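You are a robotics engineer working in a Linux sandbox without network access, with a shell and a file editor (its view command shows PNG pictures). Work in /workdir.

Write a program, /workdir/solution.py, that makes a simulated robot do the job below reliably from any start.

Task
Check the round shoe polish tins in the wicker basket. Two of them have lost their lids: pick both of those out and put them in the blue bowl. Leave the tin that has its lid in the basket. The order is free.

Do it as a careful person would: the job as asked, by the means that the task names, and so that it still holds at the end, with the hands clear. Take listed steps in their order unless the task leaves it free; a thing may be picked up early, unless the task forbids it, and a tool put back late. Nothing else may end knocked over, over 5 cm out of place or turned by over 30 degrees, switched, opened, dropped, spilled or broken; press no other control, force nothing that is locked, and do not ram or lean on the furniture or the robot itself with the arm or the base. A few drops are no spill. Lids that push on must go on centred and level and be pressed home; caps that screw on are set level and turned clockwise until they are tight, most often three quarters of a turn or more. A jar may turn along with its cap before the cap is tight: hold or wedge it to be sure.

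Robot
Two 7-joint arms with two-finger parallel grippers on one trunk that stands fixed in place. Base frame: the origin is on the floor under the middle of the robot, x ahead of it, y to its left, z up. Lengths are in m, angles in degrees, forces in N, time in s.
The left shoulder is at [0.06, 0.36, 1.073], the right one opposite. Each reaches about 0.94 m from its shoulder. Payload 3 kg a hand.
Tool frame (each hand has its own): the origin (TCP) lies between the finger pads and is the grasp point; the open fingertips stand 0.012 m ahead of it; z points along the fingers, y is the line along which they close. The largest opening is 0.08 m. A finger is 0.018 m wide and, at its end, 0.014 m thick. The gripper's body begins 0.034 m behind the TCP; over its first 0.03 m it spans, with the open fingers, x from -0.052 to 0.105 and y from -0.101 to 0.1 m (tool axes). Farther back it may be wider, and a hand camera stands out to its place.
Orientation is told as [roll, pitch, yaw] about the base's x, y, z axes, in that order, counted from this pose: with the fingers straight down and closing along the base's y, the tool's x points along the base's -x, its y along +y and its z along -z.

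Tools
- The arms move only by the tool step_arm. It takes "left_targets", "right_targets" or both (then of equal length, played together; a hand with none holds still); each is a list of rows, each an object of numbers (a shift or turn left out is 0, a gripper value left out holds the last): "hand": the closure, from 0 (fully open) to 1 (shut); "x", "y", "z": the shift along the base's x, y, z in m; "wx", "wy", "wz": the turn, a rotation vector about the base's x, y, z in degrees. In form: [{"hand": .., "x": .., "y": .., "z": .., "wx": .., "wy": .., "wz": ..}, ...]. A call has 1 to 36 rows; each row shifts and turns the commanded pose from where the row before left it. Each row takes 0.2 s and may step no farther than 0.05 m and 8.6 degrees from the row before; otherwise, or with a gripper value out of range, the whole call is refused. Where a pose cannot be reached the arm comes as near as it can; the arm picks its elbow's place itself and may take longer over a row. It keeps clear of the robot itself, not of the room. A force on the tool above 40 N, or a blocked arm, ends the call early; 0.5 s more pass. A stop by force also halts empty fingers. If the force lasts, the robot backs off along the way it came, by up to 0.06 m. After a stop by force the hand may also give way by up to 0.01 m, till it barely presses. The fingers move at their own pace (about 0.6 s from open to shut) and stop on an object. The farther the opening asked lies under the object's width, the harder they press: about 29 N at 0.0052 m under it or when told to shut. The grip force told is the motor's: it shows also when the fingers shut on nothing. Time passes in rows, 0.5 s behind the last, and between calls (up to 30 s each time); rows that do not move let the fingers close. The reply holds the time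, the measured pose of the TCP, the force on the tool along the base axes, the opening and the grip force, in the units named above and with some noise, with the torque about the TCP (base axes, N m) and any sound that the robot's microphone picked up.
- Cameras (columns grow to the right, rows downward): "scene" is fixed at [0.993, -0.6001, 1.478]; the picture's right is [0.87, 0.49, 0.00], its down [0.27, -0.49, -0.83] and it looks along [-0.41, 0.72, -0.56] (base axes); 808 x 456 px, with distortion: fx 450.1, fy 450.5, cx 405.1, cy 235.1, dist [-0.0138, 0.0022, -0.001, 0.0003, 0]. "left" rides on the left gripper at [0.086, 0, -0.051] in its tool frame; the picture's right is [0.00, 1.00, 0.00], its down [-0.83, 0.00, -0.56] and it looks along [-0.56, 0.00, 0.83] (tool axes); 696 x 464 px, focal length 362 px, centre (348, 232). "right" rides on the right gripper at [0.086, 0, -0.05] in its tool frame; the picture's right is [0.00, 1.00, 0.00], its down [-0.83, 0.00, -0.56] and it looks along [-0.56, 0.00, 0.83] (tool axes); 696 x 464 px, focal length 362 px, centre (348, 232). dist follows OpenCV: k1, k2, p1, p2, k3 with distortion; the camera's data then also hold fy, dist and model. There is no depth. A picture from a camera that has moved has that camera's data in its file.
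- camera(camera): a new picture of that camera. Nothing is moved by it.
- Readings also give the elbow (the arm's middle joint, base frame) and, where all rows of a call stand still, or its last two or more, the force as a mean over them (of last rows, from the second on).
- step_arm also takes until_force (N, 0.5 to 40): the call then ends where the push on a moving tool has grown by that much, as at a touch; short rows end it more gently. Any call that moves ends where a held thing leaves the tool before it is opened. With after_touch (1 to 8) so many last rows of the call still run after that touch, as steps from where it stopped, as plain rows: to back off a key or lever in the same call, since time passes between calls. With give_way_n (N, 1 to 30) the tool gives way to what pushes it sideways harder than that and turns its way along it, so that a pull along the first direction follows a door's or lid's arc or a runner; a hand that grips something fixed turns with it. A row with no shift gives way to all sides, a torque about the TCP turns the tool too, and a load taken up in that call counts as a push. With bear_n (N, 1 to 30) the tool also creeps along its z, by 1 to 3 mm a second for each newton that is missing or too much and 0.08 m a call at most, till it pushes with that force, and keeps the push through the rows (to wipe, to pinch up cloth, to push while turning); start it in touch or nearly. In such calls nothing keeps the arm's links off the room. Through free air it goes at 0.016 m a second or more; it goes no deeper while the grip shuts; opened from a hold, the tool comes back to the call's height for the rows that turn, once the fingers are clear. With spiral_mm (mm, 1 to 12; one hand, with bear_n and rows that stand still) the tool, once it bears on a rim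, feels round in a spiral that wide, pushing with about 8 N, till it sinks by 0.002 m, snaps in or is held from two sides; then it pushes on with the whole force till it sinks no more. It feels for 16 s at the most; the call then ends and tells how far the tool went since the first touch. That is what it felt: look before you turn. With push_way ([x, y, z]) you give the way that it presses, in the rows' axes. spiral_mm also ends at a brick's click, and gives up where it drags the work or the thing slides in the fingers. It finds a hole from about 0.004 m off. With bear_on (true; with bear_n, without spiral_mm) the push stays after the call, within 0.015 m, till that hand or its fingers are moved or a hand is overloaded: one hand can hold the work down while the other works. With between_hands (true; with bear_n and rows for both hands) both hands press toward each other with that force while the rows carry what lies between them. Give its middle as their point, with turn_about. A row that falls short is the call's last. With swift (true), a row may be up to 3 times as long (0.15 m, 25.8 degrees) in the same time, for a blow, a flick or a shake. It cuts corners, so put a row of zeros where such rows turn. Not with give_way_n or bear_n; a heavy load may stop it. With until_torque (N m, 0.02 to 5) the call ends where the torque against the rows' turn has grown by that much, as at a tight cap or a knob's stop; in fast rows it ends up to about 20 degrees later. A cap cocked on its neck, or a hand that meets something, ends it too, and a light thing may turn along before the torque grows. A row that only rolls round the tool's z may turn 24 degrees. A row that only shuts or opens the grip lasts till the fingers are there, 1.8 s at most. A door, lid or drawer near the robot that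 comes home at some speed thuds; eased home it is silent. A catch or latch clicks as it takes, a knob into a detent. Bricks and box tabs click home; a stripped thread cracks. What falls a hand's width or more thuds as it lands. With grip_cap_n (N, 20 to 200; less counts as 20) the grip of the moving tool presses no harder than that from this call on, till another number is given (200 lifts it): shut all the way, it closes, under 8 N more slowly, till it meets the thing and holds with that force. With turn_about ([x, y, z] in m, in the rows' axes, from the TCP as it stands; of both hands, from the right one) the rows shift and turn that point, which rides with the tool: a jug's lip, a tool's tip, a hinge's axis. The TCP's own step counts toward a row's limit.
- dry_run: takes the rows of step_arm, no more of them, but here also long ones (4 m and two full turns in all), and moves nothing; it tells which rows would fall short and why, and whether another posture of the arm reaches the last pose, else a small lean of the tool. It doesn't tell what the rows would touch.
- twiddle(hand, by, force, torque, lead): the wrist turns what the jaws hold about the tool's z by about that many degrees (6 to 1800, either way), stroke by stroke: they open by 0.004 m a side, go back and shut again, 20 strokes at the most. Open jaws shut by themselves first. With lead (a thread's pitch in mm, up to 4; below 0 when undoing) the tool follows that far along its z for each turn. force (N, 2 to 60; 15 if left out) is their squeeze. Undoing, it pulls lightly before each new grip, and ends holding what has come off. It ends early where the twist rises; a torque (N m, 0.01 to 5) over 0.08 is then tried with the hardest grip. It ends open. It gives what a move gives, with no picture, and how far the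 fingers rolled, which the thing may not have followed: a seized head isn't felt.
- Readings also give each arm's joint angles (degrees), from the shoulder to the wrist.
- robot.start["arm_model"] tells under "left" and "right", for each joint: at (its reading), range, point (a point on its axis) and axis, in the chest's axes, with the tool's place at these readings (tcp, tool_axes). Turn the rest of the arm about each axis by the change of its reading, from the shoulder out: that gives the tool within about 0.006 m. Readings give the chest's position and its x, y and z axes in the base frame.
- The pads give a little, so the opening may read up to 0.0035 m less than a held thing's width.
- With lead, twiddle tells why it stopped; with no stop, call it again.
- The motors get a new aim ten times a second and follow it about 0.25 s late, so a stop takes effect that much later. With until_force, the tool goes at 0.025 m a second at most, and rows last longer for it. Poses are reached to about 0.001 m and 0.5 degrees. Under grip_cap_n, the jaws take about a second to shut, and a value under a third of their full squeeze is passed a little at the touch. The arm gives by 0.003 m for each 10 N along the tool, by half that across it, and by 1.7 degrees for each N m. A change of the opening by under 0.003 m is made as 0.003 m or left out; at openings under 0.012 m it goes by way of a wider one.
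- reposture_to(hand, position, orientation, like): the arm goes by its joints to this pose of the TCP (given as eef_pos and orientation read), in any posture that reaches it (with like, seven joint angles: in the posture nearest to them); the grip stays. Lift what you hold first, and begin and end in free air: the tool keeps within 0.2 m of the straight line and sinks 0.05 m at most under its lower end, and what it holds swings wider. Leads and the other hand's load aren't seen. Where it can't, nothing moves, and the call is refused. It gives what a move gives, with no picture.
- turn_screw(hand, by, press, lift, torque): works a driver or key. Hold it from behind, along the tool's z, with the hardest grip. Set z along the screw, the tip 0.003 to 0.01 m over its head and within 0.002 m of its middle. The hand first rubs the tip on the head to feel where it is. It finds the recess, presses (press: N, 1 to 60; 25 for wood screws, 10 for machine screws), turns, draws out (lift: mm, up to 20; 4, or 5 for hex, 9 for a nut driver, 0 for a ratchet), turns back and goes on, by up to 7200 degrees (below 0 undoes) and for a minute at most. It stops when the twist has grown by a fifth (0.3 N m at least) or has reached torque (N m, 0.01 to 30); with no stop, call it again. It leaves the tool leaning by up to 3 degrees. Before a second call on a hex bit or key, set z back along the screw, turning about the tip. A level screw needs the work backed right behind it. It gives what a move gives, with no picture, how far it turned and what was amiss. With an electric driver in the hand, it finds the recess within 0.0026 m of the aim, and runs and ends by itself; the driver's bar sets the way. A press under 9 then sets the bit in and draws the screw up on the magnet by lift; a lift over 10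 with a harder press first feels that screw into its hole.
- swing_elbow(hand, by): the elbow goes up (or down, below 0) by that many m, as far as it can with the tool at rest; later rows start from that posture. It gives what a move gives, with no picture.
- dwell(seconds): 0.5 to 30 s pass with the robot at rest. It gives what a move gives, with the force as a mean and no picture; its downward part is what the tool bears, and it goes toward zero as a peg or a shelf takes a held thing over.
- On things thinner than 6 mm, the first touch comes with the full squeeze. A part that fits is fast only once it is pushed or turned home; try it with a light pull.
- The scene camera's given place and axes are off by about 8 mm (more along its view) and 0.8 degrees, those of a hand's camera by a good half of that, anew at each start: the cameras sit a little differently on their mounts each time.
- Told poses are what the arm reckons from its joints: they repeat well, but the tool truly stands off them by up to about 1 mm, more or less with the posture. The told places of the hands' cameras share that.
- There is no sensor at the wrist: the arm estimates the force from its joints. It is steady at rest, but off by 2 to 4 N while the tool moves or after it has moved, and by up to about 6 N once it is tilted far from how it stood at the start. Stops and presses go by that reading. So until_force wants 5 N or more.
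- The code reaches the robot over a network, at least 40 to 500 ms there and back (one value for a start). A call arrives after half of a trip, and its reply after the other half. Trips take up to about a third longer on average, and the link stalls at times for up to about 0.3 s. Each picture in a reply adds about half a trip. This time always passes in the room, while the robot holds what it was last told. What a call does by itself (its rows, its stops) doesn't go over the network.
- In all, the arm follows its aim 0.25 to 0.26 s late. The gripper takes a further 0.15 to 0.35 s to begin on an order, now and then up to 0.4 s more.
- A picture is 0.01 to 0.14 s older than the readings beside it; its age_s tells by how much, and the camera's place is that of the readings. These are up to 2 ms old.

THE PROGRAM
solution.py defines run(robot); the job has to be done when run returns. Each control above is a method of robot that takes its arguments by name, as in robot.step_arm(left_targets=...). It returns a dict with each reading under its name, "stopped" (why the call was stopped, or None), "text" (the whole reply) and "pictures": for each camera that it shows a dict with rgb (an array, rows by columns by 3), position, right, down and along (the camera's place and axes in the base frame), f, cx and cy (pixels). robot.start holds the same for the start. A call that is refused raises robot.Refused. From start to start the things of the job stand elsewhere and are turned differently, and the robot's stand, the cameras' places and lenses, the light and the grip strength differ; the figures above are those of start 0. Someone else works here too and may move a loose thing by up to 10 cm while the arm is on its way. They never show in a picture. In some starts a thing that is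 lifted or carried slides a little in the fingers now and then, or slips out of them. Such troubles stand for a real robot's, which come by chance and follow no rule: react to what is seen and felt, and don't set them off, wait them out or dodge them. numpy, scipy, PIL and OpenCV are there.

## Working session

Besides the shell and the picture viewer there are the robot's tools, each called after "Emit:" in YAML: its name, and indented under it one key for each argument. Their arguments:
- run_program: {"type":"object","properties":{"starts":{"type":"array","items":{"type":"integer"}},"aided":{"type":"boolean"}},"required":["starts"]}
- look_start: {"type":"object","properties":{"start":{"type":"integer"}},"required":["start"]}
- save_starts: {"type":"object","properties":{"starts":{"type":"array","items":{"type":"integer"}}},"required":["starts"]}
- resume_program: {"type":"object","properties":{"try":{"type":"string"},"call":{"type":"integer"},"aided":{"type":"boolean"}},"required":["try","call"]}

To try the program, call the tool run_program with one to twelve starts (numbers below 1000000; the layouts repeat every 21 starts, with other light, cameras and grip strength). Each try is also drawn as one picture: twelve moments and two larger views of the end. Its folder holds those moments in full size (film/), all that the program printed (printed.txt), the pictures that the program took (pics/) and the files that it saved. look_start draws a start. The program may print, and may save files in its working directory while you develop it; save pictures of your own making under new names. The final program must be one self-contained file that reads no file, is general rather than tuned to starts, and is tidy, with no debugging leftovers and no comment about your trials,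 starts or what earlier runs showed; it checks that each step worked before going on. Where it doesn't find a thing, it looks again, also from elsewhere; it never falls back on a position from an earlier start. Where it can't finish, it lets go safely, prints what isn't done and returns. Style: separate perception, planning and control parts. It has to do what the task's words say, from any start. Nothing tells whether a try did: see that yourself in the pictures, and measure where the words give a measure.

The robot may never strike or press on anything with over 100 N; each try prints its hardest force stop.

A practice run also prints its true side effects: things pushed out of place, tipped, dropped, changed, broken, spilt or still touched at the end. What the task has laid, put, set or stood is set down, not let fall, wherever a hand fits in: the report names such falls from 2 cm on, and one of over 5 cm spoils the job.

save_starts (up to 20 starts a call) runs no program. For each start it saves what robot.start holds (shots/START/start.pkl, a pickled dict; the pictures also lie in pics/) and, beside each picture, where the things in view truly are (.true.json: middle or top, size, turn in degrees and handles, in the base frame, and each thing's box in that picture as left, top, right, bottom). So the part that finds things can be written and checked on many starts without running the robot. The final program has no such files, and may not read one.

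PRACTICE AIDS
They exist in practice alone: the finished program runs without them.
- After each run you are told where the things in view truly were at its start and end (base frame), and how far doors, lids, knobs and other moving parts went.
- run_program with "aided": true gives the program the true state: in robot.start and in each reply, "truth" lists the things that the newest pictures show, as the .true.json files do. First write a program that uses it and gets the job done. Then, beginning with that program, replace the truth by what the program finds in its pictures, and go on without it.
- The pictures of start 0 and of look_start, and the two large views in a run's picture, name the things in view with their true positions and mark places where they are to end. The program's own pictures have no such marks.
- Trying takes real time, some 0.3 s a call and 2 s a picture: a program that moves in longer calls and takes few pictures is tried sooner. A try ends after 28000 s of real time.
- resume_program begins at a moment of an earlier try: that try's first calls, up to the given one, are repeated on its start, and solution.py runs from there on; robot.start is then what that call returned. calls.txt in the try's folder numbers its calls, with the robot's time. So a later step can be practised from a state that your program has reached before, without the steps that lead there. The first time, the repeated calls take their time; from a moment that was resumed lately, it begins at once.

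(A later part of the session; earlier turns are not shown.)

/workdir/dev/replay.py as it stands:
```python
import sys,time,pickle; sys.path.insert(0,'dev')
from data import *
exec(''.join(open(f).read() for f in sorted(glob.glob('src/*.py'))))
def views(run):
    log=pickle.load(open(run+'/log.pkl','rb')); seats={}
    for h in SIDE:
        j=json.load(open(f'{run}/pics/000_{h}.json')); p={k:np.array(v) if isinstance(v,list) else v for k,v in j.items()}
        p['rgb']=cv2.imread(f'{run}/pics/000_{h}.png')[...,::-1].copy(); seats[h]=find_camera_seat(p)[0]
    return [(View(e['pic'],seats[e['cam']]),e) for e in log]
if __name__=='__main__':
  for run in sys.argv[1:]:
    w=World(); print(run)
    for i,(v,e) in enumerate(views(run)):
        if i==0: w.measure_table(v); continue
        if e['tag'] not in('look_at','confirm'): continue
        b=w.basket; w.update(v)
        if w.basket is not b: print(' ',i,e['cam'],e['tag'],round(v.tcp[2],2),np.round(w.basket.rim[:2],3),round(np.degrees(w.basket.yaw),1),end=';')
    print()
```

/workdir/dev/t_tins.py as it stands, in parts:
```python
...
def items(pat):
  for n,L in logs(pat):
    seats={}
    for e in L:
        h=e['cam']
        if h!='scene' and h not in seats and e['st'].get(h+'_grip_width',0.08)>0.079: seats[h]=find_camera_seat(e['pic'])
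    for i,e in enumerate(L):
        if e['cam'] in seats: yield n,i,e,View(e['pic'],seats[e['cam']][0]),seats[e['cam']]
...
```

Emit:
run_program:
  starts: [20,400,402,404,405,407,409,411,413,415,417]

```text
start 20: the program ran to its end; ended at 160 s after 80 calls; force stops 0; side effects: none; picture: runs/041_start20/film.png
truly, at the start (base frame, m): brown shoe polish tin middle [0.689, -0.145, 0.875], turned -90.0 degrees; drip bowl middle [0.715, 0.059, 0.915], turned 95.0 degrees; brown shoe polish tin middle [0.722, -0.22, 0.875], turned -90.0 degrees
truly, at the end (base frame, m): brown shoe polish tin middle [0.706, 0.077, 0.874], turned 52.0 degrees; drip bowl middle [0.714, 0.059, 0.915], turned 95.0 degrees; brown shoe polish tin middle [0.691, 0.048, 0.894], turned -20.0 degrees; black shoe polish tin lid middle [0.666, -0.278, 0.883], turned -90.0 degrees; medicine cabinet middle code dial middle [0.447, -0.791, 1.24], turned to 0.0 degrees (shut 0.0, open 240.0); medicine cabinet left code dial middle [0.525, -0.791, 1.24], turned to 0.0 degrees (shut 0.0, open 120.0); black shoe polish tin middle [0.666, -0.278, 0.875], turned -90.0 degrees; medicine cabinet right code dial middle [0.369, -0.791, 1.24], turned to 0.0 degrees (shut 0.0, open 60.0); medicine cabinet door middle [0.451, -0.803, 1.385], turned to 0.0 degrees (shut 0.0, open 95.0); welcome basket middle [0.704, -0.2, 0.882], turned -90.0 degrees
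truly, parts that move: medicine cabinet middle code dial turns from 0 (shut) to 240 (open) degrees: 0 at the start, 0 to 0 on the way, 0 at the end; medicine cabinet left code dial turns from 0 (shut) to 120 (open) degrees: 0 at the start, 0 to 0 on the way, 0 at the end; medicine cabinet right code dial turns from 0 (shut) to 60 (open) degrees: 0 at the start, 0 to 0 on the way, 0 at the end; medicine cabinet door turns from 0 (shut) to 95 (open) degrees: 0 at the start, 0 to 0 on the way, 0 at the end; battery tester spring contact slides from 0 (shut) to 2 (open) mm: -0 at the start, -0 to -0 on the way, -0 at the end
Trying again: the tin slipped out of the right hand.
Trying again: the tin is not where it was.
Done: both lidless tins are in the bowl.

start 400: the program ran to its end; ended at 146 s after 69 calls; force stops 0; side effects: none; picture: runs/041_start400/film.png
truly, at the start (base frame, m): brown shoe polish tin middle [0.732, -0.145, 0.875], turned -90.0 degrees; drip bowl middle [0.71, 0.133, 0.915], turned 79.0 degrees; brown shoe polish tin middle [0.765, -0.22, 0.875], turned -90.0 degrees; black shoe polish tin lid middle [0.709, -0.278, 0.883], turned -90.0 degrees; black shoe polish tin middle [0.709, -0.278, 0.875], turned -90.0 degrees
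truly, at the end (base frame, m): brown shoe polish tin middle [0.696, 0.129, 0.874], turned 59.0 degrees; drip bowl middle [0.71, 0.133, 0.915], turned 79.0 degrees; brown shoe polish tin middle [0.696, 0.117, 0.894], turned -18.0 degrees; black shoe polish tin lid middle [0.709, -0.278, 0.883], turned -90.0 degrees
truly, parts that move: UV steriliser start button slides from 0 (shut) to 2 (open) mm: -0 at the start, -0 to -0 on the way, -0 at the end; battery tester spring contact slides from 0 (shut) to 2 (open) mm: -0 at the start, -0 to -0 on the way, -0 at the end; battery charger switch turns from -7 (shut) to 7 (open) degrees: -7 at the start, -7 to -7 on the way, -7 at the end
Trying again: the tin is not where it was.
Done: both lidless tins are in the bowl.

start 402: the program ran to its end; ended at 137 s after 75 calls; force stops 0; side effects: none; picture: runs/041_start402/film.png
truly, at the start (base frame, m): brown shoe polish tin middle [0.697, -0.045, 0.875], turned -90.0 degrees; drip bowl middle [0.719, 0.239, 0.915], turned -91.0 degrees; brown shoe polish tin middle [0.73, -0.12, 0.875], turned -90.0 degrees; black shoe polish tin lid middle [0.674, -0.178, 0.883], turned -90.0 degrees; black shoe polish tin middle [0.674, -0.178, 0.875], turned -90.0 degrees; welcome basket middle [0.712, -0.1, 0.882], turned -90.0 degrees
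truly, at the end (base frame, m): brown shoe polish tin middle [0.704, 0.221, 0.894], turned 59.0 degrees; drip bowl middle [0.719, 0.239, 0.915], turned -91.0 degrees; brown shoe polish tin middle [0.707, 0.226, 0.874], turned 34.0 degrees; medicine cabinet door middle [0.451, -0.703, 1.385], turned to 0.0 degrees (shut 0.0, open 95.0); black shoe polish tin lid middle [0.674, -0.178, 0.883], turned -90.0 degrees; black shoe polish tin middle [0.674, -0.178, 0.875], turned -90.0 degrees
truly, parts that move: medicine cabinet door turns from 0 (shut) to 95 (open) degrees: 0 at the start, 0 to 0 on the way, 0 at the end; battery tester spring contact slides from 0 (shut) to 2 (open) mm: -0 at the start, -0 to -0 on the way, -0 at the end
Trying again: the tin slipped out of the right hand.
Done: both lidless tins are in the bowl.

start 404: the program ran to its end; ended at 143 s after 79 calls; force stops 0; side effects: none; picture: runs/041_start404/film.png
truly, at the start (base frame, m): brown shoe polish tin middle [0.769, -0.095, 0.875], turned -90.0 degrees; drip bowl middle [0.766, 0.262, 0.915], turned 165.0 degrees; brown shoe polish tin middle [0.802, -0.17, 0.875], turned -90.0 degrees; black shoe polish tin lid middle [0.746, -0.228, 0.883], turned -90.0 degrees; black shoe polish tin middle [0.746, -0.228, 0.875], turned -90.0 degrees
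truly, at the end (base frame, m): brown shoe polish tin middle [0.743, 0.259, 0.894], turned -6.0 degrees; drip bowl middle [0.766, 0.262, 0.915], turned 165.0 degrees; brown shoe polish tin middle [0.767, 0.251, 0.874], turned -11.0 degrees; black shoe polish tin lid middle [0.746, -0.228, 0.883], turned -90.0 degrees
truly, parts that move: battery charger switch turns from -7 (shut) to 7 (open) degrees: -7 at the start, -7 to -7 on the way, -7 at the end; ultrasonic cleaner start button slides from 0 (shut) to 2 (open) mm: -0 at the start, -0 to -0 on the way, -0 at the end; ultrasonic cleaner timer turns from 0 (shut) to 120 (open) degrees: 0 at the start, 0 to 0 on the way, 0 at the end; UV steriliser start button slides from 0 (shut) to 2 (open) mm: -0 at the start, -0 to -0 on the way, -0 at the end
Trying again: the tin is not where it was.
Done: both lidless tins are in the bowl.

start 405: the program ran to its end; ended at 160 s after 70 calls; force stops 0; side effects: none; picture: runs/041_start405/film.png
truly, at the start (base frame, m): brown shoe polish tin middle [0.696, -0.095, 0.875], turned -90.0 degrees; drip bowl middle [0.726, 0.294, 0.915], turned -108.0 degrees; brown shoe polish tin middle [0.729, -0.17, 0.875], turned -90.0 degrees; black shoe polish tin lid middle [0.673, -0.228, 0.883], turned -90.0 degrees; black shoe polish tin middle [0.673, -0.228, 0.875], turned -90.0 degrees; welcome basket middle [0.711, -0.15, 0.882], turned -90.0 degrees
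truly, at the end (base frame, m): brown shoe polish tin middle [0.721, 0.28, 0.894], turned -12.0 degrees; drip bowl middle [0.726, 0.294, 0.915], turned -108.0 degrees; brown shoe polish tin middle [0.721, 0.292, 0.874], turned 11.0 degrees; medicine cabinet left code dial middle [0.525, -0.741, 1.24], turned to 0.0 degrees (shut 0.0, open 120.0); medicine cabinet door middle [0.451, -0.753, 1.385], turned to 0.0 degrees (shut 0.0, open 95.0); black shoe polish tin lid middle [0.673, -0.228, 0.883], turned -90.0 degrees; black shoe polish tin middle [0.673, -0.228, 0.875], turned -90.0 degrees
truly, parts that move: medicine cabinet left code dial turns from 0 (shut) to 120 (open) degrees: 0 at the start, 0 to 0 on the way, 0 at the end; medicine cabinet door turns from 0 (shut) to 95 (open) degrees: 0 at the start, 0 to 0 on the way, 0 at the end; UV steriliser start button slides from 0 (shut) to 2 (open) mm: -0 at the start, -0 to -0 on the way, -0 at the end; battery charger switch turns from -7 (shut) to 7 (open) degrees: -7 at the start, -7 to -7 on the way, -7 at the end
Trying again: the tin is not where it was.
Done: both lidless tins are in the bowl.

start 407: the program ran to its end; ended at 150 s after 81 calls; force stops 0; side effects: none; picture: runs/041_start407/film.png
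truly, at the start (base frame, m): brown shoe polish tin middle [0.678, -0.095, 0.875], turned -90.0 degrees; drip bowl middle [0.684, 0.259, 0.915], turned 122.0 degrees; brown shoe polish tin middle [0.711, -0.17, 0.875], turned -90.0 degrees; black shoe polish tin lid middle [0.655, -0.228, 0.883], turned -90.0 degrees; black shoe polish tin middle [0.655, -0.228, 0.875], turned -90.0 degrees; welcome basket middle [0.693, -0.15, 0.882], turned -90.0 degrees; tap aerator middle [0.868, 0.3, 0.872], turned -90.0 degrees; gold ring middle [0.868, 0.35, 0.868], turned -90.0 degrees
truly, at the end (base frame, m): brown shoe polish tin middle [0.681, 0.282, 0.894], turned -38.0 degrees; drip bowl middle [0.682, 0.261, 0.915], turned 121.0 degrees; brown shoe polish tin middle [0.668, 0.269, 0.874], turned -5.0 degrees; black shoe polish tin lid middle [0.655, -0.228, 0.883], turned -90.0 degrees; black shoe polish tin middle [0.655, -0.228, 0.875], turned -90.0 degrees
truly, parts that move: battery tester spring contact slides from 0 (shut) to 2 (open) mm: -0 at the start, -0 to -0 on the way, -0 at the end; battery charger switch turns from -7 (shut) to 7 (open) degrees: -7 at the start, -7 to -7 on the way, -7 at the end; UV steriliser start button slides from 0 (shut) to 2 (open) mm: -0 at the start, -0 to -0 on the way, -0 at the end; ultrasonic cleaner start button slides from 0 (shut) to 2 (open) mm: -0 at the start, -0 to -0 on the way, -0 at the end; ultrasonic cleaner timer turns from 0 (shut) to 120 (open) degrees: 0 at the start, 0 to 0 on the way, 0 at the end
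Trying again: the tin is not where it was.
Done: both lidless tins are in the bowl.

start 409: the program ran to its end; ended at 120 s after 63 calls; force stops 0; side effects: none; picture: runs/041_start409/film.png
truly, at the start (base frame, m): brown shoe polish tin middle [0.715, -0.109, 0.875], turned -90.0 degrees; drip bowl middle [0.685, 0.148, 0.915], turned -80.0 degrees; brown shoe polish tin middle [0.748, -0.184, 0.875], turned -90.0 degrees; black shoe polish tin lid middle [0.692, -0.242, 0.883], turned -90.0 degrees; black shoe polish tin middle [0.692, -0.242, 0.875], turned -90.0 degrees; welcome basket middle [0.73, -0.164, 0.882], turned -90.0 degrees
truly, at the end (base frame, m): brown shoe polish tin middle [0.685, 0.158, 0.874], turned 52.0 degrees; drip bowl middle [0.686, 0.147, 0.915], turned -80.0 degrees; brown shoe polish tin middle [0.676, 0.122, 0.892], turned -22.0 degrees; black shoe polish tin lid middle [0.692, -0.242, 0.883], turned -90.0 degrees; black shoe polish tin middle [0.692, -0.242, 0.875], turned -90.0 degrees
truly, parts that move: UV steriliser start button slides from 0 (shut) to 2 (open) mm: -0 at the start, -0 to -0 on the way, -0 at the end; battery charger switch turns from -7 (shut) to 7 (open) degrees: -7 at the start, -7 to -7 on the way, -7 at the end; ultrasonic cleaner start button slides from 0 (shut) to 2 (open) mm: -0 at the start, -0 to -0 on the way, -0 at the end
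Done: both lidless tins are in the bowl.

start 411: the program ran to its end; ended at 123 s after 63 calls; force stops 0; side effects: none; picture: runs/041_start411/film.png
truly, at the start (base frame, m): brown shoe polish tin middle [0.747, -0.095, 0.875], turned -90.0 degrees; drip bowl middle [0.733, 0.118, 0.915], turned -91.0 degrees; brown shoe polish tin middle [0.78, -0.17, 0.875], turned -90.0 degrees; black shoe polish tin lid middle [0.724, -0.228, 0.883], turned -90.0 degrees; black shoe polish tin middle [0.724, -0.228, 0.875], turned -90.0 degrees; welcome basket middle [0.762, -0.15, 0.882], turned -90.0 degrees
truly, at the end (base frame, m): brown shoe polish tin middle [0.729, 0.121, 0.874], turned 30.0 degrees; drip bowl middle [0.733, 0.118, 0.915], turned -91.0 degrees; brown shoe polish tin middle [0.719, 0.104, 0.894], turned -20.0 degrees; black shoe polish tin lid middle [0.724, -0.228, 0.883], turned -90.0 degrees; black shoe polish tin middle [0.724, -0.228, 0.875], turned -90.0 degrees
truly, parts that move: UV steriliser start button slides from 0 (shut) to 2 (open) mm: -0 at the start, -0 to -0 on the way, -0 at the end; battery tester spring contact slides from 0 (shut) to 2 (open) mm: -0 at the start, -0 to -0 on the way, -0 at the end; battery charger switch turns from -7 (shut) to 7 (open) degrees: -7 at the start, -7 to -7 on the way, -7 at the end
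Done: both lidless tins are in the bowl.

start 413: the program ran to its end; ended at 135 s after 78 calls; force stops 0; side effects: none; picture: runs/041_start413/film.png
truly, at the start (base frame, m): brown shoe polish tin middle [0.719, -0.095, 0.875], turned -90.0 degrees; drip bowl middle [0.723, 0.238, 0.915], turned 9.0 degrees; brown shoe polish tin middle [0.752, -0.17, 0.875], turned -90.0 degrees; black shoe polish tin lid middle [0.696, -0.228, 0.883], turned -90.0 degrees; black shoe polish tin middle [0.696, -0.228, 0.875], turned -90.0 degrees; welcome basket middle [0.734, -0.15, 0.882], turned -90.0 degrees
truly, at the end (base frame, m): brown shoe polish tin middle [0.722, 0.22, 0.894], turned -33.0 degrees; drip bowl middle [0.723, 0.238, 0.915], turned 9.0 degrees; brown shoe polish tin middle [0.721, 0.236, 0.874], turned -33.0 degrees; black shoe polish tin lid middle [0.696, -0.228, 0.883], turned -90.0 degrees; black shoe polish tin middle [0.696, -0.228, 0.875], turned -90.0 degrees
truly, parts that move: battery charger switch turns from -7 (shut) to 7 (open) degrees: -7 at the start, -7 to -7 on the way, -7 at the end; ultrasonic cleaner start button slides from 0 (shut) to 2 (open) mm: -0 at the start, -0 to -0 on the way, -0 at the end
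Trying again: the tin is not where it was.
Done: both lidless tins are in the bowl.

start 415: the program ran to its end; ended at 143 s after 79 calls; force stops 0; side effects: none; picture: runs/041_start415/film.png
truly, at the start (base frame, m): brown shoe polish tin middle [0.767, -0.095, 0.875], turned -90.0 degrees; drip bowl middle [0.687, 0.306, 0.915], turned -25.0 degrees; brown shoe polish tin middle [0.8, -0.17, 0.875], turned -90.0 degrees; black shoe polish tin lid middle [0.744, -0.228, 0.883], turned -90.0 degrees; black shoe polish tin middle [0.744, -0.228, 0.875], turned -90.0 degrees; welcome basket middle [0.782, -0.15, 0.882], turned -90.0 degrees
truly, at the end (base frame, m): brown shoe polish tin middle [0.702, 0.298, 0.894], turned -30.0 degrees; drip bowl middle [0.687, 0.306, 0.915], turned -25.0 degrees; brown shoe polish tin middle [0.701, 0.299, 0.874], turned -58.0 degrees; black shoe polish tin lid middle [0.744, -0.228, 0.883], turned -90.0 degrees
truly, parts that move: UV steriliser start button slides from 0 (shut) to 2 (open) mm: -0 at the start, -0 to -0 on the way, -0 at the end; battery tester spring contact slides from 0 (shut) to 2 (open) mm: -0 at the start, -0 to -0 on the way, -0 at the end; battery charger switch turns from -7 (shut) to 7 (open) degrees: -7 at the start, -7 to -7 on the way, -7 at the end; ultrasonic cleaner start button slides from 0 (shut) to 2 (open) mm: -0 at the start, -0 to -0 on the way, -0 at the end; ultrasonic cleaner timer turns from 0 (shut) to 120 (open) degrees: 0 at the start, 0 to 0 on the way, 0 at the end
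Trying again: the tin is not where it was.
Done: both lidless tins are in the bowl.

start 417: the program ran to its end; ended at 133 s after 63 calls; force stops 0; side effects: none; picture: runs/041_start417/film.png
truly, at the start (base frame, m): brown shoe polish tin middle [0.815, -0.173, 0.875], turned -90.0 degrees; drip bowl middle [0.799, 0.132, 0.915], turned -52.0 degrees; brown shoe polish tin middle [0.848, -0.248, 0.875], turned -90.0 degrees; black shoe polish tin lid middle [0.792, -0.306, 0.883], turned -90.0 degrees; black shoe polish tin middle [0.792, -0.306, 0.875], turned -90.0 degrees
truly, at the end (base frame, m): brown shoe polish tin middle [0.805, 0.126, 0.874], turned 38.0 degrees; drip bowl middle [0.799, 0.132, 0.915], turned -52.0 degrees; brown shoe polish tin middle [0.806, 0.127, 0.894], turned -11.0 degrees
truly, parts that move: battery tester spring contact slides from 0 (shut) to 2 (open) mm: -0 at the start, -0 to -0 on the way, -0 at the end; UV steriliser start button slides from 0 (shut) to 2 (open) mm: -0 at the start, -0 to -0 on the way, -0 at the end; ultrasonic cleaner start button slides from 0 (shut) to 2 (open) mm: -0 at the start, -0 to -0 on the way, -0 at the end; ultrasonic cleaner timer turns from 0 (shut) to 120 (open) degrees: 0 at the start, 0 to 0 on the way, 0 at the end; battery charger switch turns from -7 (shut) to 7 (open) degrees: -7 at the start, -7 to -7 on the way, -7 at the end
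Done: both lidless tins are in the bowl.
```

View /workdir/runs/041_start417/film.png

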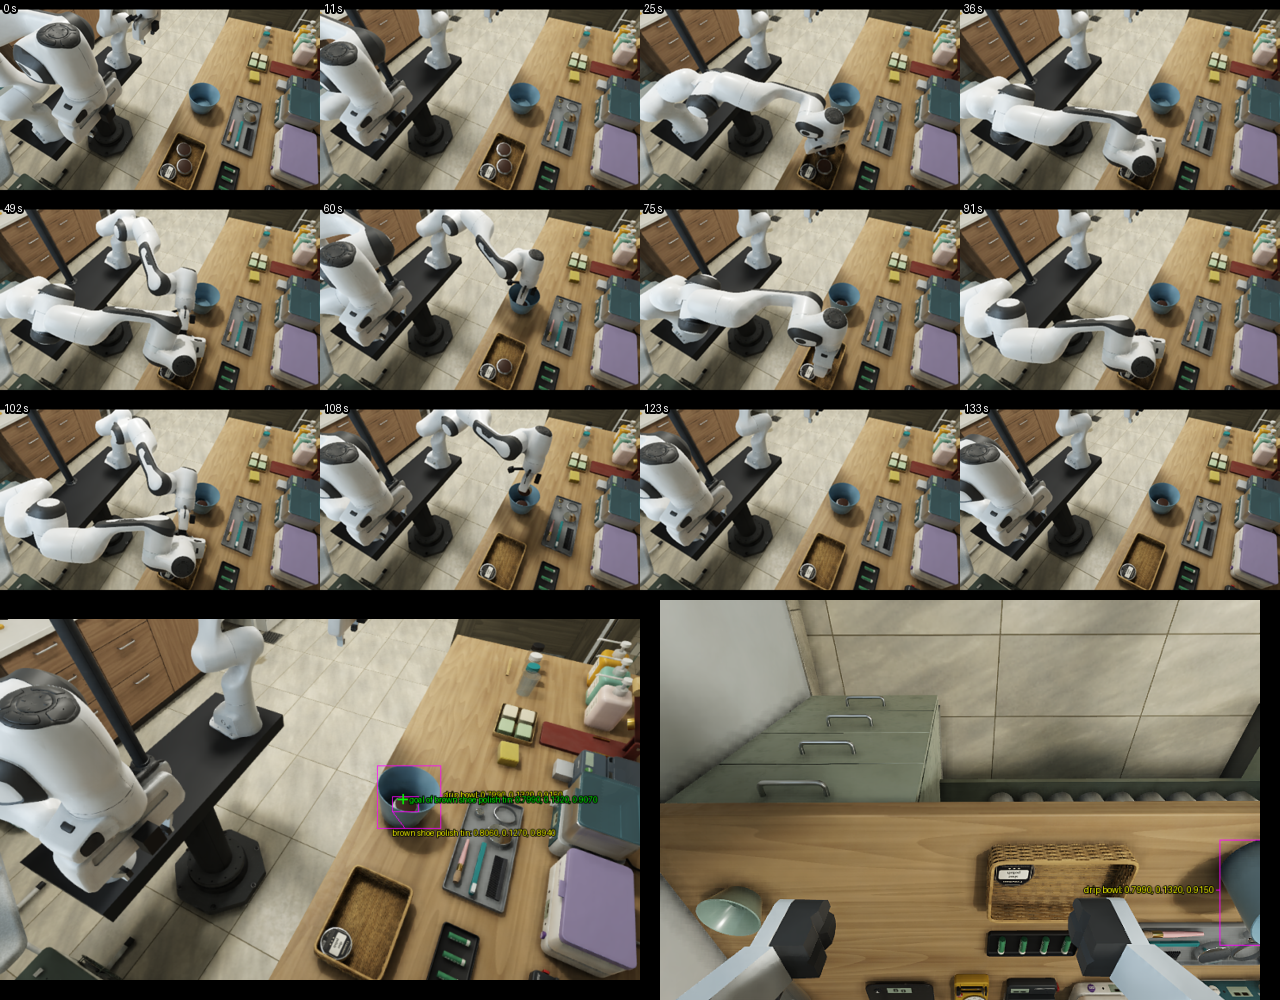

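```bash
cd /workdir && cat dev/show.py; for s in 20 400 404 405 407 413 415; do echo == $s; ls runs/041_start$s/pics | grep png | tr '\n' ' '; echo; done; sed -n 1,30p runs/041_start404/calls.txt | cut -c1-140
```

```text
from replay import *
ims=[]
for a in sys.argv[1:]:
    run,idx=a.split(':'); V=views('runs/'+run)
    for i in map(int,idx.split(',')):
        v,e=V[i]; im=e['pic']['rgb'].copy()
        for t in find_tins(v,0.86):
            for p in v.project(circle(t.centre+t.normal*0.01,t.normal,DISCS[t.face][0],40)): cv2.circle(im,tuple(np.round(p).astype(int)),2,{'polish':(0,255,0),'base':(255,0,0),'lid':(0,128,255)}[t.face],-1)
        cv2.putText(im,f'{run} {i}',(5,22),0,0.7,(255,255,0),2); ims.append(im)
mont(ims,'/tmp/m.png')
== 20
000_left.png 000_right.png 000_scene.png 004_left.png 008_right.png 010_right.png 013_right.png 016_right.png 024_right.png 032_left.png 041_left.png 045_right.png 047_right.png 050_right.png 058_right.png 061_right.png 064_right.png 066_right.png 069_right.png 071_right.png 079_right.png 087_left.png 095_left.png 099_right.png 101_right.png 
== 400
000_left.png 000_right.png 000_scene.png 003_left.png 008_right.png 010_right.png 013_right.png 016_right.png 025_right.png 033_left.png 041_left.png 046_right.png 048_right.png 051_right.png 053_right.png 056_right.png 059_right.png 067_right.png 075_left.png 083_left.png 087_right.png 089_right.png 
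== 404
000_left.png 000_right.png 000_scene.png 003_left.png 007_right.png 009_right.png 012_right.png 014_right.png 017_right.png 019_right.png 022_right.png 030_right.png 038_left.png 046_left.png 050_right.png 053_right.png 062_right.png 064_right.png 067_right.png 075_right.png 082_left.png 090_left.png 094_right.png 097_left.png 
== 405
000_left.png 000_right.png 000_scene.png 004_left.png 008_right.png 011_right.png 013_right.png 016_right.png 025_right.png 033_left.png 042_left.png 046_right.png 048_right.png 051_right.png 053_right.png 056_right.png 059_right.png 067_right.png 075_left.png 083_left.png 087_right.png 091_left.png 
== 407
000_left.png 000_right.png 000_scene.png 003_left.png 007_right.png 009_right.png 012_right.png 014_right.png 017_right.png 020_right.png 022_right.png 031_right.png 039_left.png 047_left.png 051_right.png 055_left.png 066_right.png 069_right.png 071_right.png 079_right.png 087_left.png 095_left.png 098_right.png 102_left.png 
== 413
000_left.png 000_right.png 000_scene.png 004_left.png 008_right.png 010_right.png 012_right.png 015_right.png 017_right.png 020_right.png 022_right.png 031_right.png 038_left.png 047_left.png 051_right.png 053_right.png 063_right.png 065_right.png 068_right.png 075_right.png 083_left.png 091_left.png 095_right.png 097_right.png 
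== 415
000_left.png 000_right.png 000_scene.png 004_left.png 008_right.png 010_right.png 012_right.png 015_right.png 017_right.png 019_right.png 022_right.png 030_right.png 037_left.png 046_left.png 050_right.png 052_right.png 061_right.png 063_right.png 066_right.png 074_right.png 081_left.png 090_left.png 093_right.png 097_left.png 
1 2.8 s step_arm
2 4.7 s step_arm
3 4.8 s camera
4 8.3 s step_arm
5 10.9 s step_arm
6 11.0 s camera
7 12.6 s step_arm
8 12.7 s camera
9 15.1 s step_arm
10 15.2 s camera
11 20.0 s step_arm
12 20.1 s camera
13 22.9 s step_arm
14 23.0 s camera
15 24.8 s step_arm
16 24.9 s camera
17 29.6 s step_arm
18 29.7 s camera
19 31.9 s step_arm
20 33.6 s step_arm
21 38.3 s step_arm
22 40.0 s step_arm
23 44.5 s step_arm
24 44.6 s camera
25 47.6 s step_arm
26 48.7 s step_arm
27 49.7 s step_arm
28 50.7 s step_arm
29 55.0 s step_arm
30 55.1 s camera
```

```bash
cd /workdir && python3 - <<'E'
import cv2,numpy as np
sets={404:['009_right','012_right','014_right'],413:['010_right','012_right','015_right'],415:['010_right','012_right','015_right'],407:['009_right','012_right','014_right'],400:['046_right','048_right','051_right'],405:['046_right','048_right','051_right'],20:['058_right','061_right','064_right']}
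rows=[]
for s,ns in sets.items():
    r=[]
    for n in ns:
        im=cv2.resize(cv2.imread(f'runs/041_start{s}/pics/{n}.png'),(348,232)); cv2.putText(im,f'{s} {n}',(4,16),0,0.5,(0,255,255),1); r.append(im)
    rows.append(np.hstack(r))
cv2.imwrite('/tmp/m.png',np.vstack(rows))
E
```

```text
(no output)
```

View /tmp/m.png

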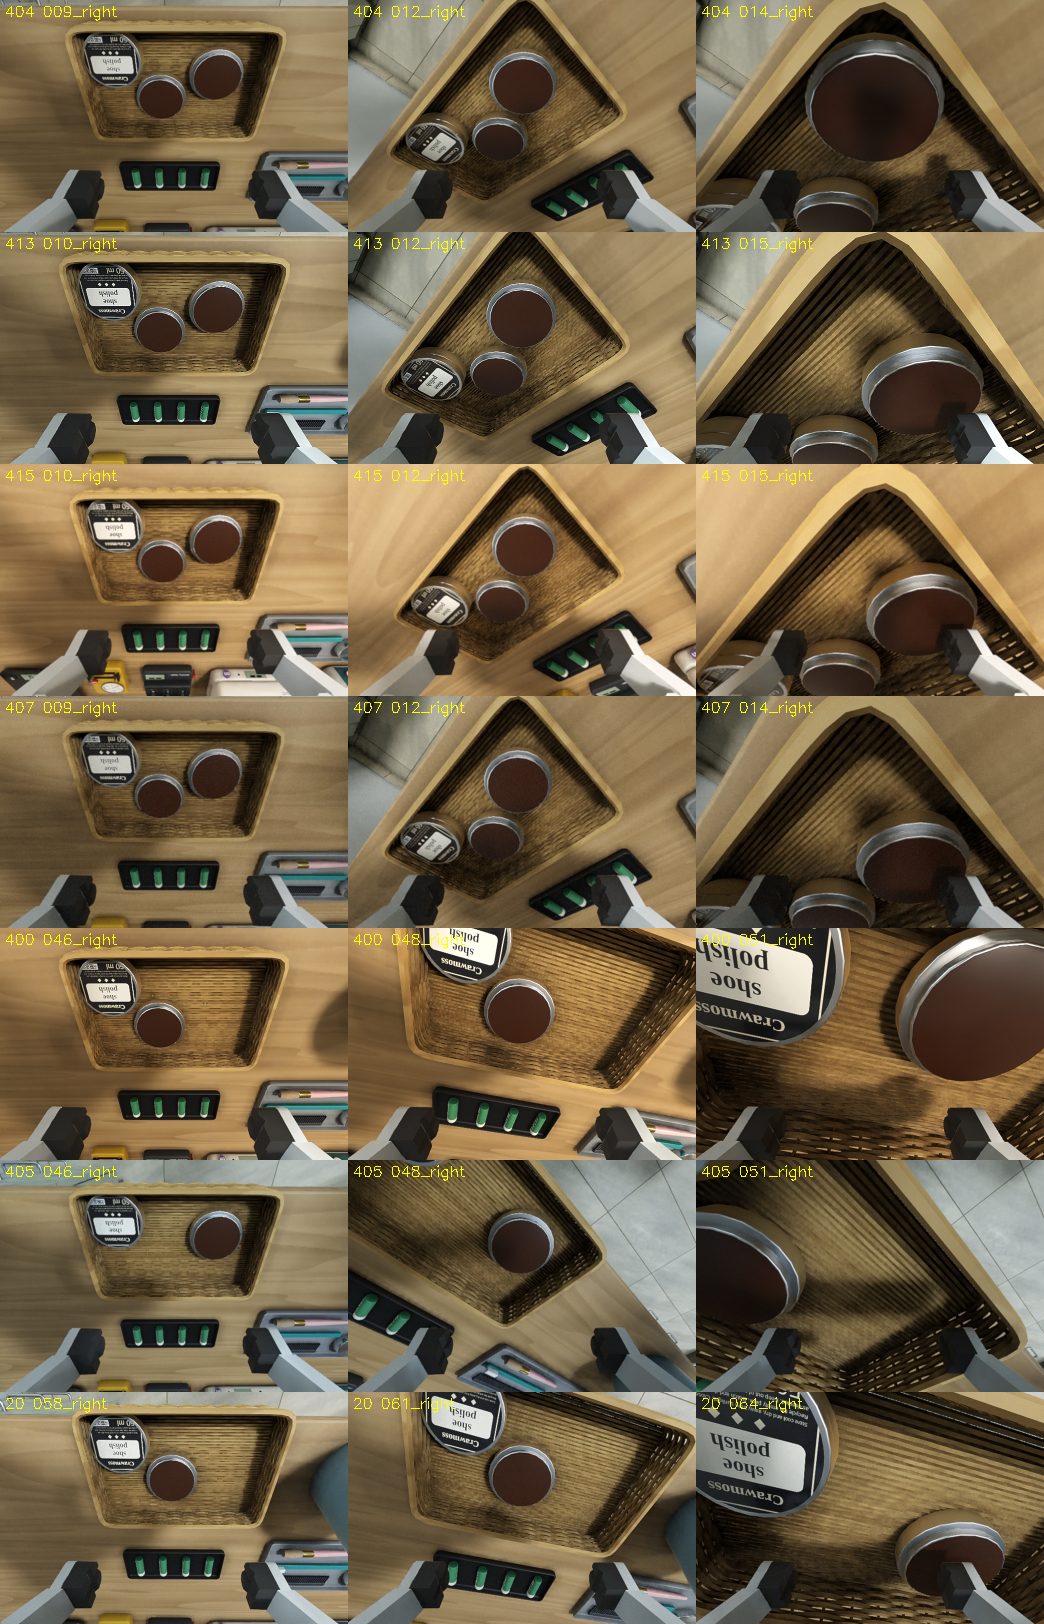

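```bash
cd /workdir && cmp solution.py runs/041_start417/solution.py && cmp solution.py dev/final_v8.py && echo same; grep -c "slipped" runs/041_start*/printed.txt | tr '\n' ' '; echo; grep -c "not where" runs/041_start*/printed.txt | tr '\n' ' '; echo; grep -nE "^(import|from) " solution.py; tail -8 solution.py
```

```text
same
runs/041_start20/printed.txt:1 runs/041_start400/printed.txt:0 runs/041_start402/printed.txt:1 runs/041_start404/printed.txt:0 runs/041_start405/printed.txt:0 runs/041_start407/printed.txt:0 runs/041_start409/printed.txt:0 runs/041_start411/printed.txt:0 runs/041_start413/printed.txt:0 runs/041_start415/printed.txt:0 runs/041_start417/printed.txt:0 
runs/041_start20/printed.txt:1 runs/041_start400/printed.txt:1 runs/041_start402/printed.txt:0 runs/041_start404/printed.txt:1 runs/041_start405/printed.txt:1 runs/041_start407/printed.txt:1 runs/041_start409/printed.txt:0 runs/041_start411/printed.txt:0 runs/041_start413/printed.txt:1 runs/041_start415/printed.txt:1 runs/041_start417/printed.txt:0 
7:from dataclasses import dataclass, replace
8:from functools import lru_cache
9:from itertools import product
11:import cv2
12:import numpy as np
13:from scipy.ndimage import map_coordinates
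14:from scipy.spatial.transform import Rotation


def run(robot):
    job = Job(robot)
    try:
        job.work()
    finally:
        job.finish()
```

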